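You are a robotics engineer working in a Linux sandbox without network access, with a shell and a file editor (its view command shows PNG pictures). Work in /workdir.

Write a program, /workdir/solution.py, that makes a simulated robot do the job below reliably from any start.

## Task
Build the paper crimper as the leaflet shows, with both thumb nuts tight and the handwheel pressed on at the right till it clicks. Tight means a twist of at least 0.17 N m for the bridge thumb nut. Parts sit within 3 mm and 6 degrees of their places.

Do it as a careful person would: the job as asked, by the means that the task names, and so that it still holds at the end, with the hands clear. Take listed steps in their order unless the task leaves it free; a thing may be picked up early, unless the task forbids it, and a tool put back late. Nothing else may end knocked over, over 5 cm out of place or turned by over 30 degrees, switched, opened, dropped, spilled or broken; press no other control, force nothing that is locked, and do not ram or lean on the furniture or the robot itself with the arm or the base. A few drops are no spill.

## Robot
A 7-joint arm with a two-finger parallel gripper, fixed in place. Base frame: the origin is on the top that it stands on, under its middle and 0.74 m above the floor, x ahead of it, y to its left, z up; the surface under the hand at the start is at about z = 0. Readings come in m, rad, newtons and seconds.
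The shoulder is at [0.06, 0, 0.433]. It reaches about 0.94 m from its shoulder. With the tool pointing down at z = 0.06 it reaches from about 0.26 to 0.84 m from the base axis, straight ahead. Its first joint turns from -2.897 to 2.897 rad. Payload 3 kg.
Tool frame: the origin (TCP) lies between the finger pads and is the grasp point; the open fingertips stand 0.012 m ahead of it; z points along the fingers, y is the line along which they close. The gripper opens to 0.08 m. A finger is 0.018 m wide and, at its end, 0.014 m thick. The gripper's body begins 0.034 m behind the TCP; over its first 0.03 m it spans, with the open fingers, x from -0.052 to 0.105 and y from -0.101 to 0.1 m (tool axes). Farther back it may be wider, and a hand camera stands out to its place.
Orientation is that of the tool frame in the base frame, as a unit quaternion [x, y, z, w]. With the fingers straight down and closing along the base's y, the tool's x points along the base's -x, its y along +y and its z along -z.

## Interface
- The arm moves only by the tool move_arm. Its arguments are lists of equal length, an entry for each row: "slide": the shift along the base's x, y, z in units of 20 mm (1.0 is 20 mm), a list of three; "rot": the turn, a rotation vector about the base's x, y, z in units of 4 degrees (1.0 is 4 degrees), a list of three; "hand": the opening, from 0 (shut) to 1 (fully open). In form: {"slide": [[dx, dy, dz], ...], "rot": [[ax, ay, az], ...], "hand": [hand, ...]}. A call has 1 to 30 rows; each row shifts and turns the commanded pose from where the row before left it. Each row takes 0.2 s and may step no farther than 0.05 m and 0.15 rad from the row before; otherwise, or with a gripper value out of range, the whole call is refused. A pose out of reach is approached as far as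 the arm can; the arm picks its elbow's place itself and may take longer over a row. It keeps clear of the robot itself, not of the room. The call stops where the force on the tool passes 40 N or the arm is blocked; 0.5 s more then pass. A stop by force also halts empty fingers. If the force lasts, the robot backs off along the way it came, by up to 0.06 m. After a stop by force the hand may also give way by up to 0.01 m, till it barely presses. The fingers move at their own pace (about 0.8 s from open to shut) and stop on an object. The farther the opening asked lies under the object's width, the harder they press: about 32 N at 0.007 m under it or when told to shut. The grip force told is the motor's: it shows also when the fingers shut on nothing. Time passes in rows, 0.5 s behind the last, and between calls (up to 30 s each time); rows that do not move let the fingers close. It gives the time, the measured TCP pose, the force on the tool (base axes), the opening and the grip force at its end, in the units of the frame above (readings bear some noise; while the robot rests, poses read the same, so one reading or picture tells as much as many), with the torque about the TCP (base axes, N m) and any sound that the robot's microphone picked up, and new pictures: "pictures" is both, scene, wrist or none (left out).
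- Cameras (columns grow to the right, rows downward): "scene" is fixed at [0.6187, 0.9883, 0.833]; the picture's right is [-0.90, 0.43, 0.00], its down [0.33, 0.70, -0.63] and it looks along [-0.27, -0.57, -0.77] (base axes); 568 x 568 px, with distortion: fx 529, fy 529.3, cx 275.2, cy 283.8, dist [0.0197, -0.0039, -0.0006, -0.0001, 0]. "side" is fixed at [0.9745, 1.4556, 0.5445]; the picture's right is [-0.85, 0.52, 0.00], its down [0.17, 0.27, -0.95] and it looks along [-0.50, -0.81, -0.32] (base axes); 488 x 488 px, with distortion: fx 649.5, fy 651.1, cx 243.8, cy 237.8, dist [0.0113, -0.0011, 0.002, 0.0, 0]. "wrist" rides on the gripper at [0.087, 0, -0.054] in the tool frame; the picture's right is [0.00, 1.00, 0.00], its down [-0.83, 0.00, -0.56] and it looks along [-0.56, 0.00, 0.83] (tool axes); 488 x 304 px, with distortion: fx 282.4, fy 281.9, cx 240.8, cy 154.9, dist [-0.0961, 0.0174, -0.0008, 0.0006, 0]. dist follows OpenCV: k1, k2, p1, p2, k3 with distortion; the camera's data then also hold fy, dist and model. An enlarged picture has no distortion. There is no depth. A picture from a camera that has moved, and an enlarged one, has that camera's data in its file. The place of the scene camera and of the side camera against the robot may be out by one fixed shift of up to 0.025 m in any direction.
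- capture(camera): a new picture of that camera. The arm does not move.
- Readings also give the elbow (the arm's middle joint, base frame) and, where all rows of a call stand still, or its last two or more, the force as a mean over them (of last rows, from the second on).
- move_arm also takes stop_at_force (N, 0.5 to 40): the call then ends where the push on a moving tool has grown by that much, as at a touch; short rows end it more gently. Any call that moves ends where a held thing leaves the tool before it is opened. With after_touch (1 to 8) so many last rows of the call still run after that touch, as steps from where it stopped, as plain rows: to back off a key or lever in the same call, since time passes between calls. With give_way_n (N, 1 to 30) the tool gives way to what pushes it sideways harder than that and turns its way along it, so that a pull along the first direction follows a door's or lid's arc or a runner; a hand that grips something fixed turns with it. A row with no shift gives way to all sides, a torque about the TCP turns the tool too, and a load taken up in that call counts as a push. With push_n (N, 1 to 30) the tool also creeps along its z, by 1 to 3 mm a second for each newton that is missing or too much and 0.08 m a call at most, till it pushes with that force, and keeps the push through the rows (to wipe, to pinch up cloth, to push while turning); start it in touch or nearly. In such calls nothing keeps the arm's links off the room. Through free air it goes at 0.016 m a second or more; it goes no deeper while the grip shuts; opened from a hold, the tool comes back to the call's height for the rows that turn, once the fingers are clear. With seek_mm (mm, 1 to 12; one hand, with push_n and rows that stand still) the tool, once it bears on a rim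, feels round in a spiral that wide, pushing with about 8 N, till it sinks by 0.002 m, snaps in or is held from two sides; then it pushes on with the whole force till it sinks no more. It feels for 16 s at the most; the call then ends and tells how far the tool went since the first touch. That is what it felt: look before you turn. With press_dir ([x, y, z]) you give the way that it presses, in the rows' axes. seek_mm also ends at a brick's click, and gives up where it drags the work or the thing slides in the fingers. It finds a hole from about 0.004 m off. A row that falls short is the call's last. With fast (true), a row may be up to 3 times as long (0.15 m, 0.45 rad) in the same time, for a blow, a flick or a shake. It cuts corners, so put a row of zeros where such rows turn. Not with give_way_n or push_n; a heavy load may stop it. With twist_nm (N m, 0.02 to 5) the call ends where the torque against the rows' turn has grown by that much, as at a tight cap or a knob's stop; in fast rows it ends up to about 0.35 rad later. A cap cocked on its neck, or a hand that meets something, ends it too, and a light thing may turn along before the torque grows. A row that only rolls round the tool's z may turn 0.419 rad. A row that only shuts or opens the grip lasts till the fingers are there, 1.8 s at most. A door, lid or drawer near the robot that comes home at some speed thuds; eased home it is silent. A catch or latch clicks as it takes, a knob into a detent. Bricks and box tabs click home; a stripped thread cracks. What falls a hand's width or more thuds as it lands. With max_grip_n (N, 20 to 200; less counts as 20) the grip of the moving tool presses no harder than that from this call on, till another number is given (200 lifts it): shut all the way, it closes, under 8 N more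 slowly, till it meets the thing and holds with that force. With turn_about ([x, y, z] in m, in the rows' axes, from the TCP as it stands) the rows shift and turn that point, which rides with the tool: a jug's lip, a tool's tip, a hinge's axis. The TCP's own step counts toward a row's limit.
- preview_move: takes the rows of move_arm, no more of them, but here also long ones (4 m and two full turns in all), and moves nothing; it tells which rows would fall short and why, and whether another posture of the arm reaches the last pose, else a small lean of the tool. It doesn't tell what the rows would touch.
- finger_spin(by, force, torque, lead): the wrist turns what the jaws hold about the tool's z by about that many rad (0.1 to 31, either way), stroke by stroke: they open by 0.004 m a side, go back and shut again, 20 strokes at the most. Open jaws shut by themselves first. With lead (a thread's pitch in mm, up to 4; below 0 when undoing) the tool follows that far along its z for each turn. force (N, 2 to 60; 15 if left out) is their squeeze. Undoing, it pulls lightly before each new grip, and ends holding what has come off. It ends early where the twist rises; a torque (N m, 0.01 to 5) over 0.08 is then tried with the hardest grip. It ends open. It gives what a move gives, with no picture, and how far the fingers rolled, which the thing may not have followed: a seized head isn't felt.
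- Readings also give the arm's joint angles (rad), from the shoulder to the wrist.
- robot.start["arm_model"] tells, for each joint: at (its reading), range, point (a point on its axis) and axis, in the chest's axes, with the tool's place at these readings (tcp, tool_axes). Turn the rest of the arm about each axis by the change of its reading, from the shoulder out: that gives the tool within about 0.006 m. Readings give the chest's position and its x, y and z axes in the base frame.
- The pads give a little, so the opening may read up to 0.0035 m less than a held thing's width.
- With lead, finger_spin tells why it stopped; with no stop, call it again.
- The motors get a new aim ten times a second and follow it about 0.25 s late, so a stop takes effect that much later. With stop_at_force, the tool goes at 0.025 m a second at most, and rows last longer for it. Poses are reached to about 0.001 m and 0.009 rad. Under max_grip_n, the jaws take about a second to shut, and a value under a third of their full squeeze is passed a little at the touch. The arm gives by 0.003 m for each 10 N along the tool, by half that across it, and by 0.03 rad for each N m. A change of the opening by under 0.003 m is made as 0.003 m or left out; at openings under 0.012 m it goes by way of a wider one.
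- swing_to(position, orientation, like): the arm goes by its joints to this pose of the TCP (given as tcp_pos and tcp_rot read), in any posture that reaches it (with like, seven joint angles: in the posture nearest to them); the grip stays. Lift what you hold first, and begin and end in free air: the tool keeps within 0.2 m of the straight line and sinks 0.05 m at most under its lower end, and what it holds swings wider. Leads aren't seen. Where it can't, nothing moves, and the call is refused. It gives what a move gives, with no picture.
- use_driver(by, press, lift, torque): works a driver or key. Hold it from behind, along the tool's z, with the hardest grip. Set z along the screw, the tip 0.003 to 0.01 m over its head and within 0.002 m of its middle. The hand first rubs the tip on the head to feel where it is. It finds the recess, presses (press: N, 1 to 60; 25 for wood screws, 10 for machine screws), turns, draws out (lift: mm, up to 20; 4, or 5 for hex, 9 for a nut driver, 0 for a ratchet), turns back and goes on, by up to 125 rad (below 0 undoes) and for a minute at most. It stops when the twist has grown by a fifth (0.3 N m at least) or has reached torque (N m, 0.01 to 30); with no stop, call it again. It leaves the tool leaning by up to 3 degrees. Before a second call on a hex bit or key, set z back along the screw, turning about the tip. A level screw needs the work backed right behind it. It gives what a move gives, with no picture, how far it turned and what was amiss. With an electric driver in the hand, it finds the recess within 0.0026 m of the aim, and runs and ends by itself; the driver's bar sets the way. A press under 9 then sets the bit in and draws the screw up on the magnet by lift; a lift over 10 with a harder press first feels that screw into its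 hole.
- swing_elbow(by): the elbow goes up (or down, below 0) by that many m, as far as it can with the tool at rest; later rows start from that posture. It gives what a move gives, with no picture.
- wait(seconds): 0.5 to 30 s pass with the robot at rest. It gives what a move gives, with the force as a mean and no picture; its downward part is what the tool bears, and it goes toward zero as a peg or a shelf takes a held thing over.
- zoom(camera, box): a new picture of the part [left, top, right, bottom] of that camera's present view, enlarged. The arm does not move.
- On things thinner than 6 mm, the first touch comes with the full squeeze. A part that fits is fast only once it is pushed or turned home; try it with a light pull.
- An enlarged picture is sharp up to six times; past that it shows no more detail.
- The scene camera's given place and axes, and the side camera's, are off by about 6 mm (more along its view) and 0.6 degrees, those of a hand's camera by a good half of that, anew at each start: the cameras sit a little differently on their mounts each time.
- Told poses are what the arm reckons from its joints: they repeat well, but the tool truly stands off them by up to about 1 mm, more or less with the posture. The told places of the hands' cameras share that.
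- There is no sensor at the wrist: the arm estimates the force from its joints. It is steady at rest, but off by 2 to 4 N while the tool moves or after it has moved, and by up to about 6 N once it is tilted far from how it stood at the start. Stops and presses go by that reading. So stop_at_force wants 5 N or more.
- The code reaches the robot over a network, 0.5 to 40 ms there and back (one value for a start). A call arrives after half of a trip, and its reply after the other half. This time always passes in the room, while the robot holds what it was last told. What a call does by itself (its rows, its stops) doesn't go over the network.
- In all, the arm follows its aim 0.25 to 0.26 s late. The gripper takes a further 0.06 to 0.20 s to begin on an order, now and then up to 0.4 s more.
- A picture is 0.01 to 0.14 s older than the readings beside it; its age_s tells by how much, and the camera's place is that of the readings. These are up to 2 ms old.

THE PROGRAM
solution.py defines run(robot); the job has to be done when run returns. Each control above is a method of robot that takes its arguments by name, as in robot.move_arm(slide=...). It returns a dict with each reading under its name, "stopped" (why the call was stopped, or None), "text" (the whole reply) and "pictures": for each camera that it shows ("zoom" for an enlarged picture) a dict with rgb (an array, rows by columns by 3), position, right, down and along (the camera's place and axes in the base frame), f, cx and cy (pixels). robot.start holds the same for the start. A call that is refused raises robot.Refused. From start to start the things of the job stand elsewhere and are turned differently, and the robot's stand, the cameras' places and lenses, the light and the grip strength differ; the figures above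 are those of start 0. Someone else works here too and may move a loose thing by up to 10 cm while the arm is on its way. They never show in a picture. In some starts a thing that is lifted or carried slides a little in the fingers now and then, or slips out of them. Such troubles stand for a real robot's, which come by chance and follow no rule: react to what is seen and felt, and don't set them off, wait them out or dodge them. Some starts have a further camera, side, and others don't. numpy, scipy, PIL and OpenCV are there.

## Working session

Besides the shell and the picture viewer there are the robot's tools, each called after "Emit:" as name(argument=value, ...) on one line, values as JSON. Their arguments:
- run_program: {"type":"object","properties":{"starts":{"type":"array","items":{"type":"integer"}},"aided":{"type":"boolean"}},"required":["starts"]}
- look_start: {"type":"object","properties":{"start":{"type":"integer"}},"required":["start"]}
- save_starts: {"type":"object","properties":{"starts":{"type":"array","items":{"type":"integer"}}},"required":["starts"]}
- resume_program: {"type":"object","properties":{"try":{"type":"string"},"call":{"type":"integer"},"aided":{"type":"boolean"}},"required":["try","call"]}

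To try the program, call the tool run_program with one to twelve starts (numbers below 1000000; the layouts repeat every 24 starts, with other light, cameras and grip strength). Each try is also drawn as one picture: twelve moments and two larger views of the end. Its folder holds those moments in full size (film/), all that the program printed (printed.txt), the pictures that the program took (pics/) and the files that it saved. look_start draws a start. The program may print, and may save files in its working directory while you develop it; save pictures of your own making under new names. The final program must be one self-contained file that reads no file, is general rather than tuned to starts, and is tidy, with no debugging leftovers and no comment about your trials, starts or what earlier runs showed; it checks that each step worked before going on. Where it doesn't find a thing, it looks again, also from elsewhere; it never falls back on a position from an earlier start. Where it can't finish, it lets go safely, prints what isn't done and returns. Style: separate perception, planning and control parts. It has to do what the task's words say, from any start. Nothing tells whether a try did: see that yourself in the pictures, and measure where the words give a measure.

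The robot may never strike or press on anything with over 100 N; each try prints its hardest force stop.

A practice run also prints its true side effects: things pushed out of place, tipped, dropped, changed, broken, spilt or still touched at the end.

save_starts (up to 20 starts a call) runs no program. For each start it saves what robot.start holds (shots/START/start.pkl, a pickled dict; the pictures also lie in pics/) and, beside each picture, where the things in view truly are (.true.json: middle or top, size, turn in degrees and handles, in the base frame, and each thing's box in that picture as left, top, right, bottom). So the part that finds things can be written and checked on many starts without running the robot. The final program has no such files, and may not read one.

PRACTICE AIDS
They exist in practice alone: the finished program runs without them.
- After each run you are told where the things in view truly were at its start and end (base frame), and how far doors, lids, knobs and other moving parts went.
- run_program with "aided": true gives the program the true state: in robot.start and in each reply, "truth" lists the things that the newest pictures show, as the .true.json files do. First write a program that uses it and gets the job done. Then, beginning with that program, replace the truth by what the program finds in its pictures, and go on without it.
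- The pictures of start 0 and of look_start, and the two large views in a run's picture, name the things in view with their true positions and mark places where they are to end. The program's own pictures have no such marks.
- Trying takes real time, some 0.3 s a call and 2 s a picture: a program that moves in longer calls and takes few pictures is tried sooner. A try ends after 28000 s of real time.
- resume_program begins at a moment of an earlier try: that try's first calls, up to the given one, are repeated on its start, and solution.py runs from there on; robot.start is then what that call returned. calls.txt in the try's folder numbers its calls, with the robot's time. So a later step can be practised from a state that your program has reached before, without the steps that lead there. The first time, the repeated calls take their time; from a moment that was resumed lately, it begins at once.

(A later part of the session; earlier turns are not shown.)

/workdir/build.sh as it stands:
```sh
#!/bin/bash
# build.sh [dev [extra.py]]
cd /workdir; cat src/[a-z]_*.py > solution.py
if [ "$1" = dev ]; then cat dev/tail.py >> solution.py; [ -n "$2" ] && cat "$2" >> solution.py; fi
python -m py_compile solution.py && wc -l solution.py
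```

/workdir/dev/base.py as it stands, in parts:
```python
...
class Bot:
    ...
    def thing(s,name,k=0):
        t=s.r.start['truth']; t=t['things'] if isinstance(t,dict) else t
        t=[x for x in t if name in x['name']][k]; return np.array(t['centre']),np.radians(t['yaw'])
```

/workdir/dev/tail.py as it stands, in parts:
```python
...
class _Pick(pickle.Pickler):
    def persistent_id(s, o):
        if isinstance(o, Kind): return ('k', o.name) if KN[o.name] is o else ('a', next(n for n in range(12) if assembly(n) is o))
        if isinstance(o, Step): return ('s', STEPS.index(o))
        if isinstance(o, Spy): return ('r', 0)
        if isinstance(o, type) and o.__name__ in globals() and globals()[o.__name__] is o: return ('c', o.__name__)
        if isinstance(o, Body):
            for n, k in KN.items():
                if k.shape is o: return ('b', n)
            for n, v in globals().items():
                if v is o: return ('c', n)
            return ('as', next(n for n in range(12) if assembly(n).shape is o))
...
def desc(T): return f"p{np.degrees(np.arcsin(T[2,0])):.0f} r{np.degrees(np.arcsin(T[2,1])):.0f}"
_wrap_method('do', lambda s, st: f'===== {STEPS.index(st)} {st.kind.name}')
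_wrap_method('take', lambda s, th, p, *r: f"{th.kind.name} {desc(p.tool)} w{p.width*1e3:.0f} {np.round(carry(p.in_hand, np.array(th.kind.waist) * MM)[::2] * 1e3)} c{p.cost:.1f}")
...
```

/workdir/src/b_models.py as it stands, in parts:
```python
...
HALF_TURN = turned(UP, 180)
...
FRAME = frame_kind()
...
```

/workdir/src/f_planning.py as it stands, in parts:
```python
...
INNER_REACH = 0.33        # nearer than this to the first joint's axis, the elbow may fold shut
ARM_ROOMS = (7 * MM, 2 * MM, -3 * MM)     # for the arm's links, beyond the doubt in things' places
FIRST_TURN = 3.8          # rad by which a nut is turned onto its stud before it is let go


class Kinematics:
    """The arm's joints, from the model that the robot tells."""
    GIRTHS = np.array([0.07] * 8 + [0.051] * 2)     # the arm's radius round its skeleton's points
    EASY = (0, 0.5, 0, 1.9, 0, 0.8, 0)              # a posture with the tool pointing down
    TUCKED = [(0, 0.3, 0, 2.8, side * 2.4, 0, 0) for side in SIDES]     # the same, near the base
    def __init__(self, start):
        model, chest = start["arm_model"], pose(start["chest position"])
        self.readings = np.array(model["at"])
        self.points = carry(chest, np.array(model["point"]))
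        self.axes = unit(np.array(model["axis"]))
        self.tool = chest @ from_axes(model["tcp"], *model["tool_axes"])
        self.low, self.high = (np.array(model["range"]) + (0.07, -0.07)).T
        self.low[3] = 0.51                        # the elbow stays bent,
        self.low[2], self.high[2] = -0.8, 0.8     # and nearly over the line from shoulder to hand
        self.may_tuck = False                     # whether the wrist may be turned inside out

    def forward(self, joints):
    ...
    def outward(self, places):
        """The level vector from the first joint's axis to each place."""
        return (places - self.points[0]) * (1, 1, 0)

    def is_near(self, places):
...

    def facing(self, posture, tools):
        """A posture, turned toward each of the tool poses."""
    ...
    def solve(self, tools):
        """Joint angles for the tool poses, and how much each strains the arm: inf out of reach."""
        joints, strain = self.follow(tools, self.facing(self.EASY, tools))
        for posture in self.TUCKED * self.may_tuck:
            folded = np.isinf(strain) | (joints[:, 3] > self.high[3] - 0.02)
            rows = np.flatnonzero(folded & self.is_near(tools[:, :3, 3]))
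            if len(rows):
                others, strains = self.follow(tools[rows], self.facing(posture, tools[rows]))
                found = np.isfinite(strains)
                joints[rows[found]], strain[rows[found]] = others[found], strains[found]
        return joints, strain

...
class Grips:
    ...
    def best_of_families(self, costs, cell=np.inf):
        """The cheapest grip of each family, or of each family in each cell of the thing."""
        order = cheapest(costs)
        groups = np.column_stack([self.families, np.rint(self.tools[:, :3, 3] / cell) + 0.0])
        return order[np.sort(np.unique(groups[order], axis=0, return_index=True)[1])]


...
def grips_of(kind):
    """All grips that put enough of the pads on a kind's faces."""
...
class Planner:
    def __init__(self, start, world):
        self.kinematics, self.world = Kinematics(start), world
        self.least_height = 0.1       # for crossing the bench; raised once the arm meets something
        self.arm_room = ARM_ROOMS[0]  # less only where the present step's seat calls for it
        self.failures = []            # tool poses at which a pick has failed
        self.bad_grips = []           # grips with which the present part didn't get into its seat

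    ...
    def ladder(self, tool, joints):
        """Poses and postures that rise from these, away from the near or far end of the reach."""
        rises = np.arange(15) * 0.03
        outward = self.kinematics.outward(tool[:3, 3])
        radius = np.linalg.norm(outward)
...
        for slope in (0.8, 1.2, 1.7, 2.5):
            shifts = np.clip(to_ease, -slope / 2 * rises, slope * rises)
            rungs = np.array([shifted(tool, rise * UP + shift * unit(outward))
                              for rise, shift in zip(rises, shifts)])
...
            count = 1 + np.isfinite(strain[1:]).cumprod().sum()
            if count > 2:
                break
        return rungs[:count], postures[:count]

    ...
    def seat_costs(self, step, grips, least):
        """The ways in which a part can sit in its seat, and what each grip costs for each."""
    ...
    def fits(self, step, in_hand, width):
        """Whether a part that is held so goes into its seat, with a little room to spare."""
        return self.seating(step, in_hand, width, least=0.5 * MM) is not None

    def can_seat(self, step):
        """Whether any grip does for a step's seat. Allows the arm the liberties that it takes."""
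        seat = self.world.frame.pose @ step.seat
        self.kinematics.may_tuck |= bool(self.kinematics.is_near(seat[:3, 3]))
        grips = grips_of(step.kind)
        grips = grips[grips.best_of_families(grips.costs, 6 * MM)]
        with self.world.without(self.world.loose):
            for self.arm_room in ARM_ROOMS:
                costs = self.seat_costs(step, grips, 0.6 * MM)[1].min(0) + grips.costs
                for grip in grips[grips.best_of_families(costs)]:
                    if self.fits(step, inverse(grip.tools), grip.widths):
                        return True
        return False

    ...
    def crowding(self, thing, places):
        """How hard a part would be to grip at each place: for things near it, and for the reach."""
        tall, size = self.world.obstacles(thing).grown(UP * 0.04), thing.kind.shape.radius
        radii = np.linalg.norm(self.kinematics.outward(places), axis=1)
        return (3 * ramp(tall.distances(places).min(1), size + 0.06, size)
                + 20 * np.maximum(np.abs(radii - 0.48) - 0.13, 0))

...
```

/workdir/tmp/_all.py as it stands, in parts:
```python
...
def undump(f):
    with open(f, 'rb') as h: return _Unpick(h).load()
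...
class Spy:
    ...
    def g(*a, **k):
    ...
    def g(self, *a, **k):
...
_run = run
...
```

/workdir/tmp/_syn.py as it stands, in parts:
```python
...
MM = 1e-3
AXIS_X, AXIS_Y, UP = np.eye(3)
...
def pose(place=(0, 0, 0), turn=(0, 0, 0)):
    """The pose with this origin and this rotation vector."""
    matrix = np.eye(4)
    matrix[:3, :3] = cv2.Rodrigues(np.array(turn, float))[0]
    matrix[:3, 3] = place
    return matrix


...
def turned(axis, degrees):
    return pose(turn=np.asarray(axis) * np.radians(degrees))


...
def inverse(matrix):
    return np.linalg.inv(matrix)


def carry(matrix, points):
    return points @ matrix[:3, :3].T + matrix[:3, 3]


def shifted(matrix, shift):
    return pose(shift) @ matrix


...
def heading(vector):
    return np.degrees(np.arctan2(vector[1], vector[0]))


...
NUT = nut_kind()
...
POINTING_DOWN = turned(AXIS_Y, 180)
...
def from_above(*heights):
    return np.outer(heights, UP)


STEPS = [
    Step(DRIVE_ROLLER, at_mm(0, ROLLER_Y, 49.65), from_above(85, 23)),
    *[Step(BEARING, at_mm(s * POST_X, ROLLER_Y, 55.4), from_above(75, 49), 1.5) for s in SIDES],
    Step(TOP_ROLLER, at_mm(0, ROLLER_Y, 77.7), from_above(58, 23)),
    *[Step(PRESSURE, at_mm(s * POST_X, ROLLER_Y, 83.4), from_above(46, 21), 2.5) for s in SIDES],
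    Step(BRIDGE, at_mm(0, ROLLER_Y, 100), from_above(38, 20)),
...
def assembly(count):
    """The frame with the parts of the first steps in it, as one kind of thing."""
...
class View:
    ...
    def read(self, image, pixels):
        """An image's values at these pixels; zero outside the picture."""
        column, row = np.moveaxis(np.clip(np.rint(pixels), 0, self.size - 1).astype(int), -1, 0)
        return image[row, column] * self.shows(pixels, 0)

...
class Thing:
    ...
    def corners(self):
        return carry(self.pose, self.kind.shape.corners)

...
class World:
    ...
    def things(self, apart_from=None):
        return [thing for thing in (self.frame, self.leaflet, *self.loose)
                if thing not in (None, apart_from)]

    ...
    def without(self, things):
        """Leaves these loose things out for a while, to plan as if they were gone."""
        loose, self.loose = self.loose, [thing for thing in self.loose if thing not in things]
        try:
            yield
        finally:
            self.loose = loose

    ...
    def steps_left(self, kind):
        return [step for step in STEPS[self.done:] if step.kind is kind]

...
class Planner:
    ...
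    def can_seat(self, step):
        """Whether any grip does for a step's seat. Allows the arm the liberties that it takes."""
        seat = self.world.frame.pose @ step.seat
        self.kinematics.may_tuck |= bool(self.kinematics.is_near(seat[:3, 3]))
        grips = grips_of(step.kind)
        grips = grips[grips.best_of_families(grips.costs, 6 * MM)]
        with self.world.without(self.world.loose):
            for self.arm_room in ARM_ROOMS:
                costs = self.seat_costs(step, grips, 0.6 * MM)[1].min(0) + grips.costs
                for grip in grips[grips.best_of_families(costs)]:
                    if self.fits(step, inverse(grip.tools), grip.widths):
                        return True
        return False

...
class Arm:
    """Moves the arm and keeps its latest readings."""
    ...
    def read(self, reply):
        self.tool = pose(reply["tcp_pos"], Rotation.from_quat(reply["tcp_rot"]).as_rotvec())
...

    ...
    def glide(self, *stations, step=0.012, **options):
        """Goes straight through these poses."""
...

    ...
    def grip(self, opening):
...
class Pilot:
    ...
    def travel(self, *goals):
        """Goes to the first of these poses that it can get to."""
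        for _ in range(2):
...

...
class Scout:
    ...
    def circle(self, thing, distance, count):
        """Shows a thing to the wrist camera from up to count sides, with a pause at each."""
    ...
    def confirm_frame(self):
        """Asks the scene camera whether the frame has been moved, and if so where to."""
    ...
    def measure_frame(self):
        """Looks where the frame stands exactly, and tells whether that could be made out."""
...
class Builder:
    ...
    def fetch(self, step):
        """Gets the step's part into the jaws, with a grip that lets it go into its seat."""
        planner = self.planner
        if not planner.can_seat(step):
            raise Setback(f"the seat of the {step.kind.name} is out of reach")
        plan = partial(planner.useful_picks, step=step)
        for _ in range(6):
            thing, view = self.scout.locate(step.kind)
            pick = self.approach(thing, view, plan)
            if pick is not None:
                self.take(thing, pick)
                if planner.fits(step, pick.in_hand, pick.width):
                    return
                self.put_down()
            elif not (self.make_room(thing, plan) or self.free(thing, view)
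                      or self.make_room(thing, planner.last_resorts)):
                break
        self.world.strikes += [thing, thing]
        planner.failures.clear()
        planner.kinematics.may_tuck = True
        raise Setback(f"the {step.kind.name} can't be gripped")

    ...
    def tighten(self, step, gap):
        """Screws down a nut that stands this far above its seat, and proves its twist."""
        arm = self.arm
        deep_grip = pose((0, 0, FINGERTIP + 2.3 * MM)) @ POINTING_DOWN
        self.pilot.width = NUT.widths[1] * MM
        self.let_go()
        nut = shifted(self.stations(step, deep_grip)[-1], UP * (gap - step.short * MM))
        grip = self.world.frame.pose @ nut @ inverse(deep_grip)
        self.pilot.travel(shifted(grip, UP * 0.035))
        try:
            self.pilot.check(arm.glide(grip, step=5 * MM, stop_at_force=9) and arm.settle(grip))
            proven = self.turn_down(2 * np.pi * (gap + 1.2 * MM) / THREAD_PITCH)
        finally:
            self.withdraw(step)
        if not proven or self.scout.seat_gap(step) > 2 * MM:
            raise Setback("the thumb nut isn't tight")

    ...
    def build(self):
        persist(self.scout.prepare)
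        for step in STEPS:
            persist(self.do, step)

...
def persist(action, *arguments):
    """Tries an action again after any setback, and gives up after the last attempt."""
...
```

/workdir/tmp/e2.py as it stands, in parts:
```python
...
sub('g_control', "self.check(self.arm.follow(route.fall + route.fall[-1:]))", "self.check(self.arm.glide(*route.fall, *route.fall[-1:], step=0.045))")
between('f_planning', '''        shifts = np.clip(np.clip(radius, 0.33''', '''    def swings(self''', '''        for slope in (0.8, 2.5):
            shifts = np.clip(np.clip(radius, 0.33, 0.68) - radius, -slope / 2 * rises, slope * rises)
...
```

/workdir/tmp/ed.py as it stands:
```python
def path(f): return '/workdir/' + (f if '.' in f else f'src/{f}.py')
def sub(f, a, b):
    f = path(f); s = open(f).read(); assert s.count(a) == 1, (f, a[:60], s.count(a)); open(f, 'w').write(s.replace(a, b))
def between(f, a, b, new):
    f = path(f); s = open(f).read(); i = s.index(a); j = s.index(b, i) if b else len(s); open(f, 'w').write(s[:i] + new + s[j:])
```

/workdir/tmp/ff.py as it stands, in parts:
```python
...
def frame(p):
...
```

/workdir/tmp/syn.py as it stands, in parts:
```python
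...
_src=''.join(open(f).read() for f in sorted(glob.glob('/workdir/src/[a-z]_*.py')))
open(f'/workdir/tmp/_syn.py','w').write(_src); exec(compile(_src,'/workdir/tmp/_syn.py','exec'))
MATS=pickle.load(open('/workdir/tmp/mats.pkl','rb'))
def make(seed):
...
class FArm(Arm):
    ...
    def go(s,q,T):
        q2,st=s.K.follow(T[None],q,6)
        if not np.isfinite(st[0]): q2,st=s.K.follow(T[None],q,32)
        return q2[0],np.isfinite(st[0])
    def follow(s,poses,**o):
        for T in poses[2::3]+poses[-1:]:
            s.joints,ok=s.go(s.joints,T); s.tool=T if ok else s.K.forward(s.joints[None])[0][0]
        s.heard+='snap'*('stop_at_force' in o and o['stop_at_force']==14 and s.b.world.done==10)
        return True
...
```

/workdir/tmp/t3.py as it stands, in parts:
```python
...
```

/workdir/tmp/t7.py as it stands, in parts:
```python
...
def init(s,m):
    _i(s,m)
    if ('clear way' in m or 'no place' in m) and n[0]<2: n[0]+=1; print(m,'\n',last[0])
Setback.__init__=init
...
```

```bash
cd /workdir/tmp && sed -i "s/if ('clear way' in m or 'no place' in m) and n\[0\]<2/if 'clear way' in m and n[0]<1/" t7.py && (timeout 300 python t7.py 24 1018 1019 > s1.txt & timeout 300 python t7.py 1028 1033 1038 > s2.txt; wait); grep -v "^raked\|^Setback\|^$\|^there" s1.txt s2.txt -h | cut -c1-170
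```

```text
    from yaw-31 p-54 r-16 at[ 110. -193.   87.] [-2.84  1.71  0.29  3.02  2.68  2.38  1.89]
   to yaw-179 p0 r0 at[ 230. -259.  162.] [-1.31  0.37  0.42  2.46  2.72 -0.37  1.04] st5.5 tuckTrue
   rungs 1 clr [-19.] elb [-70.]
   rungs 2 clr [28. 30.] elb [191. 216.]
24 L9 takes 12 36s FAIL 8 thumb nut at [] frame [ 265. -220.] 46 
    from yaw-9 p-33 r7 at[ 244. -133.   58.] [-2.84  1.71  0.29  3.02  2.84  1.72  1.99]
   to yaw61 p0 r0 at[ 294. -201.  162.] [-1.02  0.37  0.42  2.46  2.72 -0.37 -2.87] st5.5 tuckTrue
   rungs 1 clr [-11.] elb [-70.]
   rungs 2 clr [28. 30.] elb [191. 225.]
1018 L9 takes 11 37s FAIL 8 thumb nut at [] frame [ 245. -217.] -164 
    from yaw150 p-10 r-0 at[ 262. -389.   91.] [-1.35  0.51  0.21  2.47  0.13  0.28 -2.33]
   to yaw-171 p-10 r0 at[ 231. -200.  142.] [-1.38  0.48  0.53  2.48  2.77 -0.42  0.89] st6.4 tuckTrue
   rungs 15 clr [10. 30. 30. 30. 30. 30. 30.] elb [113. 142. 172. 189. 167. 146. 128.]
   rungs 1 clr [11.] elb [143.]
1019 L9 takes 13 43s FAIL 9 feed plate at [[238.0, -577.0]] frame [ 239. -258.] -171 
    from yaw90 p-10 r-15 at[409. 113.  82.] [ 1.11  0.61 -0.56  2.74  0.04 -0.12  0.57]
   to yaw175 p-10 r-0 at[ 264. -193.  149.] [-1.38  0.49  0.61  2.45  2.79 -0.42  1.18] st6.9 tuckTrue
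   rungs 2 clr [30. 30.] elb [37. 57.]
   rungs 1 clr [6.] elb [163.]
1028 L9 takes 4 35s FAIL 0 silver drive roller at [[418.0, 110.0]] frame [ 282. -193.] 85 
    from yaw-12 p30 r-0 at[ 129. -607.   82.] [-1.55  1.02  0.07  1.38  0.08  1.25  0.23]
   to yaw129 p30 r0 at[ 213. -154.  163.] [-0.05  0.45 -0.09  2.68  2.39 -0.5  -3.22] st4.5 tuckTrue
   rungs 15 clr [16. 25. 30. 30. 30. 30. 30.] elb [102. 114. 126. 142. 161. 182. 204.]
   rungs 1 clr [14.] elb [161.]
1033 L9 takes 11 30s FAIL 7 thumb nut at [[273.0, -535.0]] frame [ 222. -215.] -51 
    from yaw-0 p10 r0 at[ 247. -534.   81.] [-1.29  0.74  0.05  1.96  0.04  0.61  0.28]
   to yaw91 p10 r0 at[ 226. -210.  147.] [-0.9   0.41  0.23  2.52  2.61 -0.41 -3.33] st5.0 tuckTrue
   rungs 15 clr [30. 30. 30. 30. 30. 30. 30.] elb [196. 226. 255. 272. 256. 240. 226.]
   rungs 1 clr [6.] elb [152.]
1038 L9 takes 4 32s FAIL 0 silver drive roller at [[247.0, -562.0]] frame [ 246. -227.] 1 
```

```bash
cd /workdir/tmp && cat > e1.py <<'EOF'
from ed import *
sub('f_planning',"ARM_ROOMS = (7 * MM, 2 * MM, -3 * MM)     # for the arm's links, beyond the doubt in things' places\n","")
sub('f_planning','''before it is let go

''','''before it is let go

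# What the arm may do, from the usual to the last resort: whether it may tuck its wrist in, and how
# much room its links keep beyond the doubt in the places of things.
LIBERTIES = [(False, 7 * MM), (True, 7 * MM), (True, 2 * MM), (True, -3 * MM)]

''')
sub('f_planning','''        self.may_tuck = False                     # whether the wrist may be turned inside out
''','''        self.may_tuck = False
''')
sub('f_planning','''        self.arm_room = ARM_ROOMS[0]  # less only where the present step's seat calls for it
''','''        self.kinematics.may_tuck, self.arm_room = LIBERTIES[0]
''')
between('f_planning','    def can_seat(self, step):','                costs = self.seat_costs(step, grips, 0.6 * MM)[1].min(0) + grips.costs','''    def can_seat(self, step):
        """Whether any grip does for a step's seat. Takes no more liberties than that needs."""
        seat, grips = self.world.frame.pose @ step.seat, grips_of(step.kind)
        grips = grips[grips.best_of_families(grips.costs, 6 * MM)]
        cramped = step.kind is NUT and self.kinematics.is_near(seat[:3, 3])   # the tool can't lean
        with self.world.without(self.world.loose):
            for self.kinematics.may_tuck, self.arm_room in LIBERTIES[int(cramped):]:
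''')
sub('f_planning','for slope in (0.8, 1.2, 1.7, 2.5):','for slope in (0.8, 1.2, 1.7, 2.5, 0):')
sub('i_job','''        planner.kinematics.may_tuck = True
''','')
sub('tmp/syn.py','for T in poses[2::3]+poses[-1:]:','for T in (poses if abs(s.joints[4])>1.2 else poses[2::3]+poses[-1:]):')
sub('tmp/syn.py','''        return q2[0],np.isfinite(st[0])''','''        return (q2[0] if np.isfinite(st[0]) or np.abs(q2[0]-q).max()<.5 else q),np.isfinite(st[0])''')
EOF
python e1.py; awk 'length>100' ../src/*.py; sed -n '/def ladder/,/return rungs/p' ../src/f_planning.py
(timeout 560 python syn.py 24 1017 1018 1019 1002 1007 1008 1009 1012 1013 36 > s1.txt &  timeout 560 python syn.py 1028 1033 1038 1005 1029 1030 1037 1025 1004 1039 1040 1041 > s2.txt; wait); sed "s/'raked silver drive roller': .,\? \?//; s/'there is no place for the [a-z .]*': .,\? \?/P /g" s1.txt s2.txt | cut -c1-200
```

```text
    def ladder(self, tool, joints):
        """Poses and postures that rise from these, away from the near or far end of the reach."""
        rises = np.arange(15) * 0.03
        outward = self.kinematics.outward(tool[:3, 3])
        radius = np.linalg.norm(outward)
        to_ease = np.clip(radius, INNER_REACH, 0.68) - radius
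        for slope in (0.8, 1.2, 1.7, 2.5, 0):
            shifts = np.clip(to_ease, -slope / 2 * rises, slope * rises)
            rungs = np.array([shifted(tool, rise * UP + shift * unit(outward))
                              for rise, shift in zip(rises, shifts)])
            postures, strain = self.kinematics.follow(rungs, joints, 10)
            count = 1 + np.isfinite(strain[1:]).cumprod().sum()
            if count > 2:
                break
        return rungs[:count], postures[:count]
24 L9 takes 12 38s FAIL 8 thumb nut at [] frame [ 265. -220.] 46 {'there is no clear way.': 5}
1017 L9 takes 14 47s  {}
1018 L9 takes 13 50s FAIL 8 thumb nut at [] frame [ 245. -217.] -164 {'there is no clear way.': 5}
1019 L9 takes 13 46s  {P }
1002 L9 takes 13 37s  {}
1007 L9 takes 14 201s  {}
1008 L9 takes 10 36s FAIL 7 thumb nut at [[298.0, -473.0]] frame [ 223. -199.] -123 {'there is no clear way.': 5}
1009 L9 takes 14 38s  {}
1012 L9 takes 12 40s  {P }
1028 L9 takes 4 120s FAIL 2 white bearing block at [[182.0, -132.0]] frame [ 282. -192.] 85 {"the white bearing block can't be gripped.": 6}
1033 L9 takes 11 48s FAIL 7 thumb nut at [[273.0, -535.0]] frame [ 222. -215.] -51 {'there is no clear way.': 5}
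1038 L9 takes 13 50s  {}
1005 L9 takes 11 49s FAIL 10 handwheel at [[366.0, 18.0]] frame [ 204. -207.] 150 {P 'the seat of the handwheel is out of reach.': 5}
1029 L9 takes 17 38s  {'there is no clear way.': 2}
1030 L9 takes 14 170s  {}
1037 L9 takes 14 64s  {}
```

```bash
cd /workdir/tmp && (timeout 300 python t7.py 24 1018 > s1.txt & timeout 300 python t7.py 1008 1033 > s2.txt; wait); grep -v "^raked\|^Setback\|^$\|^there" s1.txt s2.txt -h | cut -c1-170; cat > t6.py <<'EOF'
from syn import *
start,W,i=make(1002); P=Planner(start,W); K=P.kinematics
for z in (0.125,0.145,0.165,0.195,.225,.255):
  out=f"z{z}"
  for r in (.33,.31,.29,.27,.25,.23):
    T=(pose((.06,0,0))@turned(UP,-45)@pose((r,0,z))@POINTING_DOWN)[None]
    out+=f" | {r}:"
    for q5 in (0,1.2,1.7,2.4):
        q,s=K.follow(T,K.facing((0,.3,0,2.8,q5,0,0) if q5 else K.EASY,T)); out+=' '+(f"{q[0,4]:.1f}" if np.isfinite(s[0]) else ' - ')
  print(out)
EOF
python t6.py
```

```text
    from yaw39 p-40 r11 at[ 204. -168.  113.] [-2.84  0.9   0.76  3.02  2.84  0.6   2.06]
   to yaw-179 p0 r0 at[ 230. -259.  162.] [-1.31  0.37  0.42  2.46  2.72 -0.37  1.04] st5.5 tuckTrue
   rungs 1 clr [-97.] elb [-19.]
   rungs 2 clr [28. 30.] elb [191. 205.]
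24 L9 takes 12 40s FAIL 8 thumb nut at [] frame [ 265. -220.] 46 
    from yaw66 p-43 r-17 at[ 224. -218.  161.] [-2.84  0.67  1.18  3.02  2.84  0.56  1.84]
   to yaw61 p0 r0 at[ 294. -201.  162.] [-1.02  0.37  0.42  2.46  2.72 -0.37 -2.87] st5.5 tuckTrue
   rungs 1 clr [-45.] elb [-13.]
   rungs 2 clr [28. 30.] elb [191. 215.]
1018 L9 takes 13 46s FAIL 8 thumb nut at [] frame [ 245. -217.] -164 
    from yaw37 p-41 r13 at[ 219. -170.  115.] [-2.84  0.97  0.74  3.02  2.84  0.65  2.06]
   to yaw42 p0 r0 at[ 226. -260.  162.] [-1.32  0.37  0.42  2.46  2.72 -0.37 -2.82] st5.5 tuckTrue
   rungs 1 clr [-100.] elb [-32.]
   rungs 2 clr [28. 30.] elb [191. 204.]
1008 L9 takes 10 39s FAIL 7 thumb nut at [[298.0, -473.0]] frame [ 223. -199.] -123 
    from yaw64 p-43 r-15 at[ 219. -226.  167.] [-2.84  0.54  1.3   3.02  2.84  0.54  2.06]
   to yaw-156 p0 r0 at[ 282. -230.  162.] [-1.12  0.39  0.42  2.43  2.72 -0.39  0.81] st5.5 tuckTrue
   rungs 1 clr [-39.] elb [31.]
   rungs 2 clr [28. 30.] elb [191. 218.]
1033 L9 takes 11 41s FAIL 7 thumb nut at [[273.0, -535.0]] frame [ 222. -215.] -51 
z0.125 | 0.33: -0.0 1.0 1.1 2.6 | 0.31: -0.0 1.1 1.2 2.6 | 0.29: -0.6 1.2 1.3 2.5 | 0.27: -1.0 1.4 1.5 2.5 | 0.25: -1.2 1.7 1.7 2.5 | 0.23:  -  1.9 1.9 2.4
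z0.145 | 0.33: 0.0 0.8 1.0 2.7 | 0.31: 0.0 0.8 1.0 2.6 | 0.29: -0.8 0.9 1.0 2.6 | 0.27: -1.2 1.2 1.2 2.6 | 0.25:  -   -   -  2.6 | 0.23:  -   -   -  2.6
z0.165 | 0.33: 0.0 0.5 0.6 2.7 | 0.31:  -  0.4 0.5 2.7 | 0.29:  -   -   -  2.7 | 0.27:  -   -   -  2.8 | 0.25:  -   -   -  2.8 | 0.23:  -  2.4 2.5 2.8
z0.195 | 0.33: 0.0 0.0 0.0 2.8 | 0.31:  -   -   -  2.8 | 0.29:  -   -   -  2.8 | 0.27:  -   -   -  2.8 | 0.25:  -   -   -  2.8 | 0.23:  -   -   -   - 
z0.225 | 0.33: 0.0 0.2 0.2  -  | 0.31:  -   -   -   -  | 0.29:  -   -   -   -  | 0.27:  -   -   -   -  | 0.25:  -   -   -   -  | 0.23:  -   -   -   - 
z0.255 | 0.33: 0.0 0.3 0.4  -  | 0.31:  -   -   -   -  | 0.29:  -   -   -   -  | 0.27:  -   -   -   -  | 0.25:  -   -   -   -  | 0.23:  -   -   -   - 
```

```bash
cd /workdir/tmp && grep -n "STUD\|stud" ../src/b_models.py && sed -n 357,362p ../src/b_models.py && cat > e1.py <<'EOF'
from ed import *
sub('f_planning','''        seat, grips = self.world.frame.pose @ step.seat, grips_of(step.kind)
        grips = grips[grips.best_of_families(grips.costs, 6 * MM)]
        cramped = step.kind is NUT and self.kinematics.is_near(seat[:3, 3])   # the tool can't lean
''','''        grips = grips_of(step.kind)
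        grips = grips[grips.best_of_families(grips.costs, 6 * MM)]
''')
sub('f_planning','LIBERTIES[int(cramped):]','LIBERTIES')
sub('f_planning','''    def can_seat(self, step):''','''    def suited(self, step):
        """The step, with a lower way for a nut near the base: there the arm can't go high."""
        near = self.kinematics.is_near(carry(self.world.frame.pose, step.seat[:3, 3]))
        return replace(step, way=from_above(17, 13)) if near and step.kind is NUT else step

    def can_seat(self, step):''')
sub('i_job','persist(self.do, step)','persist(self.do, self.planner.suited(step))')
sub('i_job','self.pilot.travel(shifted(grip, UP * 0.035))','self.pilot.travel(*[shifted(grip, UP * height) for height in (0.035, 0.014)])')
sub('dev/tail.py',"if isinstance(o, Step): return ('s', STEPS.index(o))","if isinstance(o, Step) and o in STEPS: return ('s', STEPS.index(o))")
sub('dev/tail.py',"{STEPS.index(st)}","{s.world.done}")
EOF
python e1.py; awk 'length>100' ../src/*.py
cat > runsyn.sh <<'EOF'
#!/bin/bash
cd /workdir/tmp; printf '%s\n' "$@" | xargs -P2 -I{} sh -c 'timeout 150 python syn.py {} || echo {} HANG' | sed "s/'raked [a-z ]*': .,\? \?/R /g; s/'there is no place for the [a-z .]*': .,\? \?/P /g" | cut -c1-170
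EOF
chmod +x runsyn.sh; sed -i "s#open(f'/workdir/tmp/_syn.py','w').write(_src); ##" syn.py
timeout 570 ./runsyn.sh 24 36 1002 1007 1008 1009 1012 1013 1017 1018 1025 1033 1039 1040 1041 1042
```

```text
189:STUD_Y = 19.0
217:        solids.append(lathe([(100, 3), (114.4, 3), (116, 2)], (s * POST_X, y + s * STUD_Y, 0)))
255:    holes = [lathe([(z, 3)], (s * POST_X, s * STUD_Y, 0)) for s in SIDES for z in (0, 7)]
387:    *[Step(NUT, at_mm(s * POST_X, ROLLER_Y + s * STUD_Y, 107), from_above(32, 13), 6)
    return PALM_BOXES + FINGER_BOXES.placed(first) + FINGER_BOXES.placed(second)


@dataclass(eq=False)
class Step:
    """One picture of the leaflet: a part, its seat in the frame and its way there."""
```

```bash
cd /workdir/tmp; pgrep -af "syn.py"; grep -n "suited" ../src/*.py; cat > runsyn.sh <<'EOF'
#!/bin/bash
cd /workdir/tmp; : > syn.out
printf '%s\n' "$@" | xargs -P2 -I{} sh -c 'timeout 120 python syn.py {} >> syn.out 2>&1 || echo {} HANG >> syn.out'
sed "s/'raked [a-z ]*': .,\? \?/R /g; s/'there is no place for the [a-z .]*': .,\? \?/P /g" syn.out | cut -c1-170
EOF
./runsyn.sh 24 36 1002 1007 1008 1009 1017 1018
```

```text
../src/f_planning.py:481:    def suited(self, step):
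../src/i_job.py:315:            persist(self.do, self.planner.suited(step))
36 L9 takes 16 81s  {P R }
24 HANG
1002 HANG
1007 HANG
1008 HANG
1009 HANG
1017 L9 takes 14 54s  {R }
1018 L9 takes 15 59s  {R }
```

```bash
cd /workdir/tmp && cat > e1.py <<'EOF'
from ed import *
sub('f_planning','''    def is_near(self, places):
        return np.linalg.norm(self.outward(places), axis=-1) < INNER_REACH
''','''    def radii(self, places):
        return np.linalg.norm(self.outward(places), axis=-1)
''')
sub('f_planning','folded & self.is_near(tools[:, :3, 3])','folded & (self.radii(tools[:, :3, 3]) < INNER_REACH)')
sub('f_planning','''        radii = np.linalg.norm(self.kinematics.outward(places), axis=1)
''','')
sub('f_planning','np.abs(radii - 0.48)','np.abs(self.kinematics.radii(places) - 0.48)')
between('f_planning','    def suited(self, step):','    def can_seat(','''    def is_cramped(self, step, radius):
        """Whether a step is a nut's, for which the tool can't lean, this near to the base."""
        seat = self.world.frame.pose @ step.seat
        return step.kind is NUT and bool(self.kinematics.radii(seat[:3, 3]) < radius)

    def suited(self, step):
        """The step, with a lower way where the arm can't go high."""
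        return replace(step, way=from_above(17, 13)) if self.is_cramped(step, INNER_REACH) else step

''')
sub('f_planning','self.arm_room in LIBERTIES:','self.arm_room in LIBERTIES[self.is_cramped(step, 0.285):]:')
EOF
python e1.py; awk 'length>100' ../src/*.py; ./runsyn.sh 24 1002 1007 1008 1009 1012 1013 1025 1033 1039
```

```text
24 L9 takes 14 44s  {R }
1002 HANG
1007 HANG
1008 L9 takes 14 45s  {R }
1009 L9 takes 14 45s  {R }
1012 L9 takes 12 46s  {R P }
1013 L9 takes 14 94s  {R P P }
1025 L9 takes 3 104s FAIL 2 white bearing block at [[170.0, -180.0]] frame [ 259. -261.] -35 {R P "the white bearing block can't be gripped.": 6}
1033 L9 takes 13 49s FAIL 8 thumb nut at [] frame [ 222. -215.] -51 {R 'there is no clear way.': 5}
1039 HANG
```

```bash
cd /workdir/tmp && cat > t8.py <<'EOF'
from syn import *
for seed in map(int,sys.argv[1:]):
  for n in (7,8):
    start,W,i=make(seed); P=Planner(start,W); W.done=n; W.frame.kind=assembly(n); W.loose=[]; step=P.suited(STEPS[n])
    ok=P.can_seat(step); g=grips_of(NUT); k=np.flatnonzero(np.isfinite(P.seat_costs(step,g,.6*MM)[1].min(0)))
    print(seed,n,'r',P.kinematics.radii((W.frame.pose@step.seat)[:3,3]).round(3),ok,P.kinematics.may_tuck,sorted({(round(g.tools[j,2,3]*1e3),P.fits(step,inverse(g.tools[j]),g.widths[j])) for j in k}.__iter__())[:18].__repr__().replace(', True','+').replace(', False','-').replace('(','').replace(')',''))
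EOF
timeout 280 python t8.py 1002 1007 1039 1033 & timeout 200 python t7.py 1033 | grep -v "^raked\|^Setback\|^$\|^there" | cut -c1-170; wait
```

```text
1002 7 r 0.29 True False [7+, 8+, 9+, 10+, 11+, 12+, 13+, 14+, 15+, 16+, 17+, 18+, 19+, 20+]
1002 8 r 0.359 True False [7+, 8+, 9+, 10+, 11+, 12+, 13+, 14+, 15+, 16+, 17+, 18+, 19+, 20+]
1007 7 r 0.329 True False [7+, 8+, 9+, 10+, 11+, 12+, 13+, 14+, 15+, 16+, 17+, 18+, 19+, 20+]
1007 8 r 0.241 True True [7+, 8+, 9+, 10+, 11+, 12+, 13+, 14+, 15+, 16+, 17+, 18+, 19+, 20+]
1039 7 r 0.293 True False [7+, 8+, 9+, 10+, 11+, 12+, 13+, 14+, 15+, 16+, 17+, 18+, 19+, 20+]
1039 8 r 0.216 True True [7+, 8+, 9+, 10+, 11+, 12+, 13+, 14+, 15+, 16+, 17+, 18+, 19+, 20+]
1033 7 r 0.319 True False [7+, 8+, 9+, 10+, 11+, 12+, 13+, 14+, 15+, 16+, 17+, 18+, 19+, 20+]
1033 8 r 0.217 True True [7+, 8+, 9+, 10+, 11+, 12+, 13+, 14+, 15+, 16+, 17+, 18+, 19+, 20+]
    from yaw52 p-23 r4 at[  97. -154.  119.] [-2.84  0.49  0.85  2.96  2.84  0.17  2.06]
   to yaw-111 p0 r0 at[ 188. -175.  141.] [-1.06  0.26  0.33  2.78  2.54 -0.15  0.22] st3.9 tuckTrue
   rungs 1 clr [-62.] elb [-40.]
   rungs 3 clr [13. 30. 30.] elb [118. 151. 171.]
1033 L9 takes 13 51s FAIL 8 thumb nut at [] frame [ 222. -215.] -51 
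```

```bash
cd /workdir/tmp && (timeout 330 python t3.py 1002 > s1.txt & timeout 330 python t3.py 1039 > s2.txt; wait); grep -hv "^   0\|^raked" s1.txt s2.txt | cut -c1-170
```

```text
1002 frame [ 266. -236.   65.] 158
   7 approach thumb nut [305. -23.  12.]  -> None 157s room 0.007
1039 frame [ 209. -212.   65.] -27
   7 approach thumb nut [262.  35.  12.]  -> None 176s room 0.007
```

```bash
cd /workdir/tmp && cat > t8.py <<'EOF'
from syn import *
seed,n=1002,7
start,W,i=make(seed); P=Planner(start,W); W.done=n; W.frame.kind=assembly(n); W.loose=[]
for step in (STEPS[n],P.suited(STEPS[n])):
    P.can_seat(step); th=Thing(NUT,pose((.42,-.35,.006)))
    g=grips_of(NUT); t0=time.process_time()
    picks=list(P.picks(th,g,lambda g:P.seat_costs(step,g,.6*MM)[1].min(0)))
    print(step.way[:,2],len(picks),[(round(p.in_hand[2,3]*1e3),P.fits(step,p.in_hand,p.width)) for p in picks[:5]],time.process_time()-t0)
EOF
python t8.py; grep -n "steps_left" ../src/*.py
```

```text
[32. 13.] 24 [(14, False), (14, False), (14, False), (14, False), (14, False)] 0.9550780019999998
[17. 13.] 24 [(14, True), (14, True), (14, True), (14, True), (14, True)] 0.8820349679999997
../src/e_world.py:127:    def steps_left(self, kind):
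../src/e_world.py:145:        self.loose = [thing for thing in self.loose if self.steps_left(thing.kind)]
../src/e_world.py:187:        wanted = len(self.steps_left(kind))
../src/e_world.py:200:        for kind in filter(self.steps_left, PART_KINDS):
../src/f_planning.py:559:        kind, step = thing.kind, self.world.steps_left(thing.kind)[0]
```

```bash
cd /workdir/tmp && cat > e1.py <<'EOF'
from ed import *
sub('f_planning','kind, step = thing.kind, self.world.steps_left(thing.kind)[0]','kind, step = thing.kind, self.suited(self.world.steps_left(thing.kind)[0])')
EOF
python e1.py; ./runsyn.sh 1002 1007 1039 1040 1041 1042 1043 1044 1045 1046 1047 1048 1049 1050
```

```text
1002 L9 takes 14 43s  {R }
1039 L9 takes 12 41s FAIL 8 thumb nut at [] frame [ 210. -213.] -27 {R 'there is no clear way.': 5}
1007 HANG
1040 L9 takes 12 51s  {R P }
1041 L9 takes 14 55s  {R }
1042 L9 takes 14 77s  {P R }
1043 L9 takes 14 58s  {R P }
1044 L9 takes 15 76s  {R }
1046 L9 takes 13 43s  {R P }
1045 HANG
1047 L9 takes 12 41s  {R }
1048 L9 takes 14 53s  {R }
1049 L9 takes 15 54s  {R }
1050 L9 takes 15 118s  {R P }
```

```bash
cd /workdir && cp -r src bak/src11 && cat > dev/tuck.py <<'EOF'
def DEV(robot):
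    _c = Planner.can_seat
    def can_seat(s, step):
        s.kinematics.high[3] = 2.97
        r = _c(s, step)
        if s.is_cramped(step, 0.33): s.kinematics.may_tuck = True; s.kinematics.high[3] = 2.86
        return r
    Planner.can_seat = can_seat
    _s = Arm.swing
    def swing(s, T, q):
        r = _s(s, T, q)
        if abs(q[4]) > 1.5: print('  TUCK', r, np.round(q, 2), np.round(s.joints, 2))
        return r
    Arm.swing = swing
    _run(robot)
EOF
./build.sh dev dev/tuck.py
```

```text
2954 solution.py
```

Emit:
run_program(starts=[9], aided=true)

```text
start 9: the program ran to its end; ended at 1203 s after 478 calls; force stops 0; side effects: none; picture: runs/059_start9/film.png
truly, at the start (base frame, m): paper crimper frame middle [0.242, -0.256, 0.064], turned -167.0 degrees; silver drive roller middle [0.17, -0.028, 0.024], turned -11.0 degrees; gold top roller middle [0.174, -0.476, 0.024], turned 1.0 degrees; white bearing block middle [0.442, -0.376, 0.02], turned -149.0 degrees; black pressure block middle [0.301, -0.577, 0.014], turned 119.0 degrees; white bearing block middle [0.187, -0.139, 0.02], turned -128.0 degrees; black pressure block middle [0.359, 0.112, 0.014], turned 81.0 degrees; silver bridge middle [0.364, -0.454, 0.017], turned 91.0 degrees; black feed plate middle [0.403, -0.194, 0.019], turned 37.0 degrees; bridge thumb nut middle [0.292, -0.532, 0.012], turned -155.0 degrees; bridge thumb nut middle [0.301, 0.028, 0.012], turned -140.0 degrees; black handwheel middle [0.359, 0.022, 0.034], turned -91.0 degrees; paper crimper leaflet middle [-0.035, -0.367, 0.133], turned 94.0 degrees; blue project board middle [0.282, -0.255, 0.011], turned 91.0 degrees
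truly, at the end (base frame, m): paper crimper frame middle [0.242, -0.255, 0.064], turned -167.0 degrees; silver drive roller middle [0.239, -0.274, 0.056], turned 103.0 degrees; gold top roller middle [0.247, -0.272, 0.084], turned 103.0 degrees; white bearing block middle [0.296, -0.261, 0.076], turned -167.0 degrees; black pressure block middle [0.296, -0.261, 0.098], turned -167.0 degrees; white bearing block middle [0.196, -0.284, 0.076], turned -167.0 degrees; black pressure block middle [0.196, -0.283, 0.098], turned 13.0 degrees; silver bridge middle [0.246, -0.272, 0.11], turned -167.0 degrees; black feed plate middle [0.235, -0.223, 0.063], turned -167.0 degrees; bridge thumb nut middle [0.291, -0.242, 0.119], turned 17.0 degrees; bridge thumb nut middle [0.2, -0.302, 0.119], turned 125.0 degrees; black handwheel middle [0.171, -0.29, 0.056], turned 103.0 degrees; paper crimper leaflet middle [-0.035, -0.367, 0.133], turned 94.0 degrees
Setback: there is no place for the thumb nut.
Setback: the feed plate needs another grip.
The paper crimper is built.
MB 983 calls 478 sim 1203.1 cpu 282 wall 1631
```

```bash
cd /workdir; grep -c TUCK runs/059_start9/dev.txt; grep -n "^#\|^Setback\|TUCK" runs/059_start9/dev.txt | sed -n '/===== 7/,$p' | cut -c1-150; ls runs/059_start9 | grep state | tr '\n' ' '; cat dev/go.py
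```

```text
0
132:#265 t460 do ===== 7 thumb nut
138:#273 t472 take thumb nut p10 r0 w24 [-5. 10.] c3.4
139:#279 t482 put_down 
141:Setback: there is no place for the thumb nut.
142:#281 t500 do ===== 7 thumb nut
143:#281 t500 put_down 
151:#298 t524 take thumb nut p0 r-0 w24 [0. 7.] c1.3
156:#313 t545 enter 
159:#318 t556 tighten 
165:#331 t764 do ===== 8 thumb nut
171:#340 t777 take thumb nut p-0 r-0 w24 [0. 7.] c1.2
176:#355 t801 enter 
180:#361 t817 tighten 
186:#373 t1022 do ===== 9 feed plate
192:#381 t1034 take feed plate p20 r0 w56 [0. 0.] c0.6
193:#387 t1044 put_down 
201:#402 t1064 take feed plate p10 r-0 w56 [-20.   4.] c2.9
204:#413 t1079 put_down 
207:Setback: the feed plate needs another grip.
208:#421 t1105 do ===== 9 feed plate
214:#428 t1114 take feed plate p-10 r0 w56 [20.  5.] c3.1
218:#443 t1138 enter 
220:#447 t1145 do ===== 10 handwheel
230:#458 t1164 take handwheel p20 r-0 w50 [0. 0.] c3.2
234:#473 t1192 enter 
236:#477 t1200 finish 
state_103.pkl state_108.pkl state_130.pkl state_135.pkl state_155.pkl state_160.pkl state_181.pkl state_185.pkl state_209.pkl state_213.pkl state_236.pkl state_24.pkl state_240.pkl state_261.pkl state_265.pkl state_281.pkl state_313.pkl state_318.pkl state_331.pkl state_355.pkl state_361.pkl state_373.pkl state_421.pkl state_443.pkl state_447.pkl state_473.pkl import glob
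def DEV(robot):
    best = None
    for f in glob.glob(f'/workdir/runs/{FROM}/state_*.pkl'):
        if int(f.split('_')[-1][:-4]) in AT: b, name, a = undump(f); best = b
    b = best; b.arm.read(robot.start); b.planner.bad_grips = []
    for step in STEPS[b.world.done:]: persist(b.do, step)
    persist(b.finish); print('done')
```

```bash
cd /workdir && cat > dev/tuck.py <<'EOF'
INNER_REACH = 0.345
def DEV(robot):
    _c = Planner.can_seat
    def can_seat(s, step):
        s.kinematics.high[3] = 2.97
        r = _c(s, step)
        if s.world.done == 8: s.kinematics.may_tuck = True; s.kinematics.high[3] = 2.86
        return r
    Planner.can_seat = can_seat
    _s = Arm.swing
    def swing(s, T, q):
        r = _s(s, T, q)
        if abs(q[4]) > 1.5: print('#  TUCK', r, np.round(q, 2), np.round(s.joints, 2))
        return r
    Arm.swing = swing
    b, name, a = undump('/workdir/runs/059_start9/state_265.pkl'); b.arm.read(robot.start)
    for step in STEPS[7:9]: persist(b.do, b.planner.suited(step))
    persist(b.finish); print('done')
EOF
./build.sh dev dev/tuck.py
```

```text
2957 solution.py
```

Emit:
resume_program(try="059_start9", call=265, aided=true)

```text
start 9: the program ran to its end; ended at 1242 s after 419 calls; force stops 0; side effects: none; picture: runs/060_start9/film.png
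truly, at the start (base frame, m): paper crimper frame middle [0.242, -0.256, 0.064], turned -167.0 degrees; silver drive roller middle [0.17, -0.028, 0.024], turned -11.0 degrees; gold top roller middle [0.174, -0.476, 0.024], turned 1.0 degrees; white bearing block middle [0.442, -0.376, 0.02], turned -149.0 degrees; black pressure block middle [0.301, -0.577, 0.014], turned 119.0 degrees; white bearing block middle [0.187, -0.139, 0.02], turned -128.0 degrees; black pressure block middle [0.359, 0.112, 0.014], turned 81.0 degrees; silver bridge middle [0.364, -0.454, 0.017], turned 91.0 degrees; black feed plate middle [0.403, -0.194, 0.019], turned 37.0 degrees; bridge thumb nut middle [0.292, -0.532, 0.012], turned -155.0 degrees; bridge thumb nut middle [0.301, 0.028, 0.012], turned -140.0 degrees; black handwheel middle [0.359, 0.022, 0.034], turned -91.0 degrees; paper crimper leaflet middle [-0.035, -0.367, 0.133], turned 94.0 degrees; blue project board middle [0.282, -0.255, 0.011], turned 91.0 degrees
truly, at the end (base frame, m): paper crimper frame middle [0.242, -0.255, 0.064], turned -167.0 degrees; silver drive roller middle [0.238, -0.274, 0.056], turned 103.0 degrees; gold top roller middle [0.247, -0.272, 0.084], turned 103.0 degrees; white bearing block middle [0.296, -0.261, 0.076], turned -167.0 degrees; black pressure block middle [0.296, -0.261, 0.098], turned -168.0 degrees; white bearing block middle [0.196, -0.283, 0.076], turned -167.0 degrees; black pressure block middle [0.196, -0.283, 0.098], turned 13.0 degrees; silver bridge middle [0.246, -0.272, 0.11], turned -167.0 degrees; black feed plate middle [0.403, -0.194, 0.019], turned 37.0 degrees; bridge thumb nut middle [0.261, -0.494, 0.012], turned -23.0 degrees; bridge thumb nut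 middle [0.2, -0.302, 0.119], turned 126.0 degrees; black handwheel middle [0.359, 0.022, 0.034], turned -90.0 degrees; blue project board middle [0.282, -0.254, 0.011], turned 91.0 degrees; paper crimper leaflet middle [-0.035, -0.367, 0.133], turned 94.0 degrees
Setback: there is no place for the thumb nut.
Setback: there is no clear way.
Setback: the thumb nut has left the jaws.
Setback: there is no clear way.
Setback: there is no clear way.
Setback: there is no clear way.
Setback: there is no clear way.
Setback: the thumb nut has left the jaws.
Setback: there is no clear way.
Setback: there is no clear way.
Setback: there is no clear way.
Setback: there is no clear way.
Setback: there is no clear way.
EXC Setback('too many setbacks')
MB 452 calls 419 sim 1242.2 cpu 135 wall 943
```

```bash
cd /workdir && sed -n 186,222p src/b_models.py && cat > dev/tuck.py <<'EOF'
def DEV(robot):
    _s = Arm.swing
    def swing(s, T, q):
        r = _s(s, T, q)
        if abs(q[4]) > 1.5: print('#  TUCK', r, np.round(q, 2), np.round(s.joints, 2))
        return r
    Arm.swing = swing
    b, name, a = undump('/workdir/runs/059_start9/state_265.pkl'); b.arm.read(robot.start)
    F = b.world.frame.pose; edge = FRAME.shape.corners[:, 1].max()
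    T = F @ pose((0, edge + 0.02, 0.017)) @ turned(UP, 90) @ turned(AXIS_Y, 25) @ POINTING_DOWN @ HALF_TURN
    b.arm.grip(0); b.pilot.travel(shifted(T, UP * 0.05)); b.arm.glide(T, step=0.004, stop_at_force=10)
    print('push', b.arm.glide(shifted(T, -F[:3, 1] * 0.095), step=0.002), b.arm.force, b.arm.tool[:3, 3] - T[:3, 3])
    b.arm.glide(shifted(b.arm.tool, F[:3, 1] * 0.03 + UP * 0.03)); b.arm.grip(0.08)
    b.world.frame.pose = shifted(F, -F[:3, 1] * 0.08)
    b.scout.confirm_frame(); print('frame', b.world.frame.middle, heading(b.world.frame.pose[:3, 0]))
    for _ in b.scout.circle(b.world.frame, 0.23, 2): b.scout.measure_frame()
    for step in STEPS[7:]:
        print('r', b.planner.kinematics.radii((b.world.frame.pose @ step.seat)[:3, 3])); persist(b.do, b.planner.suited(step))
    persist(b.finish); print('done')
EOF
./build.sh dev dev/tuck.py
```

```text
ROLLER_Y = 17.5       # mm from the frame's middle to the line of the rollers
POST_X = 51.0
STUD_Y = 19.0
SOCKET_Y = -32.5
THREAD_PITCH = 1.0 * MM
FRAME_FLOOR = 16.1 * MM
MAT_TOP = 6 * MM
MAT_HALF = np.array([0.38, 0.16])
HALF_TURN = turned(UP, 180)


def fork(x0, x1, half, floor, mouth, top, flare, y=0.0):
    """The two prongs beside a slot that takes a roller's shaft."""
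    outline = [(5.3, floor), (half, floor), (half, top), (flare, top), (5.3, mouth)]
    return [prism_x(x0, x1, [(y + side * d, z) for d, z in outline]) for side in SIDES]


def frame_kind():
    y, k = ROLLER_Y, SOCKET_Y
    solids = [cushion(75, 67.5, 2.4, 16.1, 3.8), cuboid(-20, 20, k - 13, k + 13, 16.1, 43.8)]
    spans = [(-75, 75, -67.5, 67.5, 0, 16.1), (-20, 20, k - 13, k + 13, 16, 59.6)]
    for s in SIDES:
        solids.append(cuboid(s * 43.1, s * 58.8, y - 25.9, y + 25.9, 16.1, 44.7))
        solids += fork(s * 43.1, s * 58.8, 25.9, 44.7, 52.6, 55.4, 7.7, y)
        spans.append((s * 43.1, s * 58.8, y - 26, y + 26, 16, 55.4))
        for t in SIDES:
            solids.append(stack(*[(z, s * (46.5 + dx), s * (55.4 - dx), y + t * inner, y + t * 25.9)
                                  for z, dx, inner in [(55.4, 0, 10.3), (97.9, 0, 10.3),
                                                       (100, 1.05, 12.2)]]))
            spans.append((s * 46.5, s * 55.5, y + t * 10.3, y + t * 26, 55, 100))
        solids.append(lathe([(100, 3), (114.4, 3), (116, 2)], (s * POST_X, y + s * STUD_Y, 0)))
        spans.append((s * 48, s * 54, y + s * 16, y + s * 22, 100, 116))
        solids.append(prism_y(k - 13, k + 13, [(s * x, z) for x, z in [
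            (12.5, 43.8), (20, 43.8), (20, 59.6), (13.6, 59.6), (12.5, 58.2)]]))
        solids.append(prism_x(-12.5, 12.5, [(k + s * d, z) for d, z in [
            (5.45, 43.8), (13, 43.8), (13, 59.6), (6.55, 59.6), (5.45, 58.2)]]))
2958 solution.py
```

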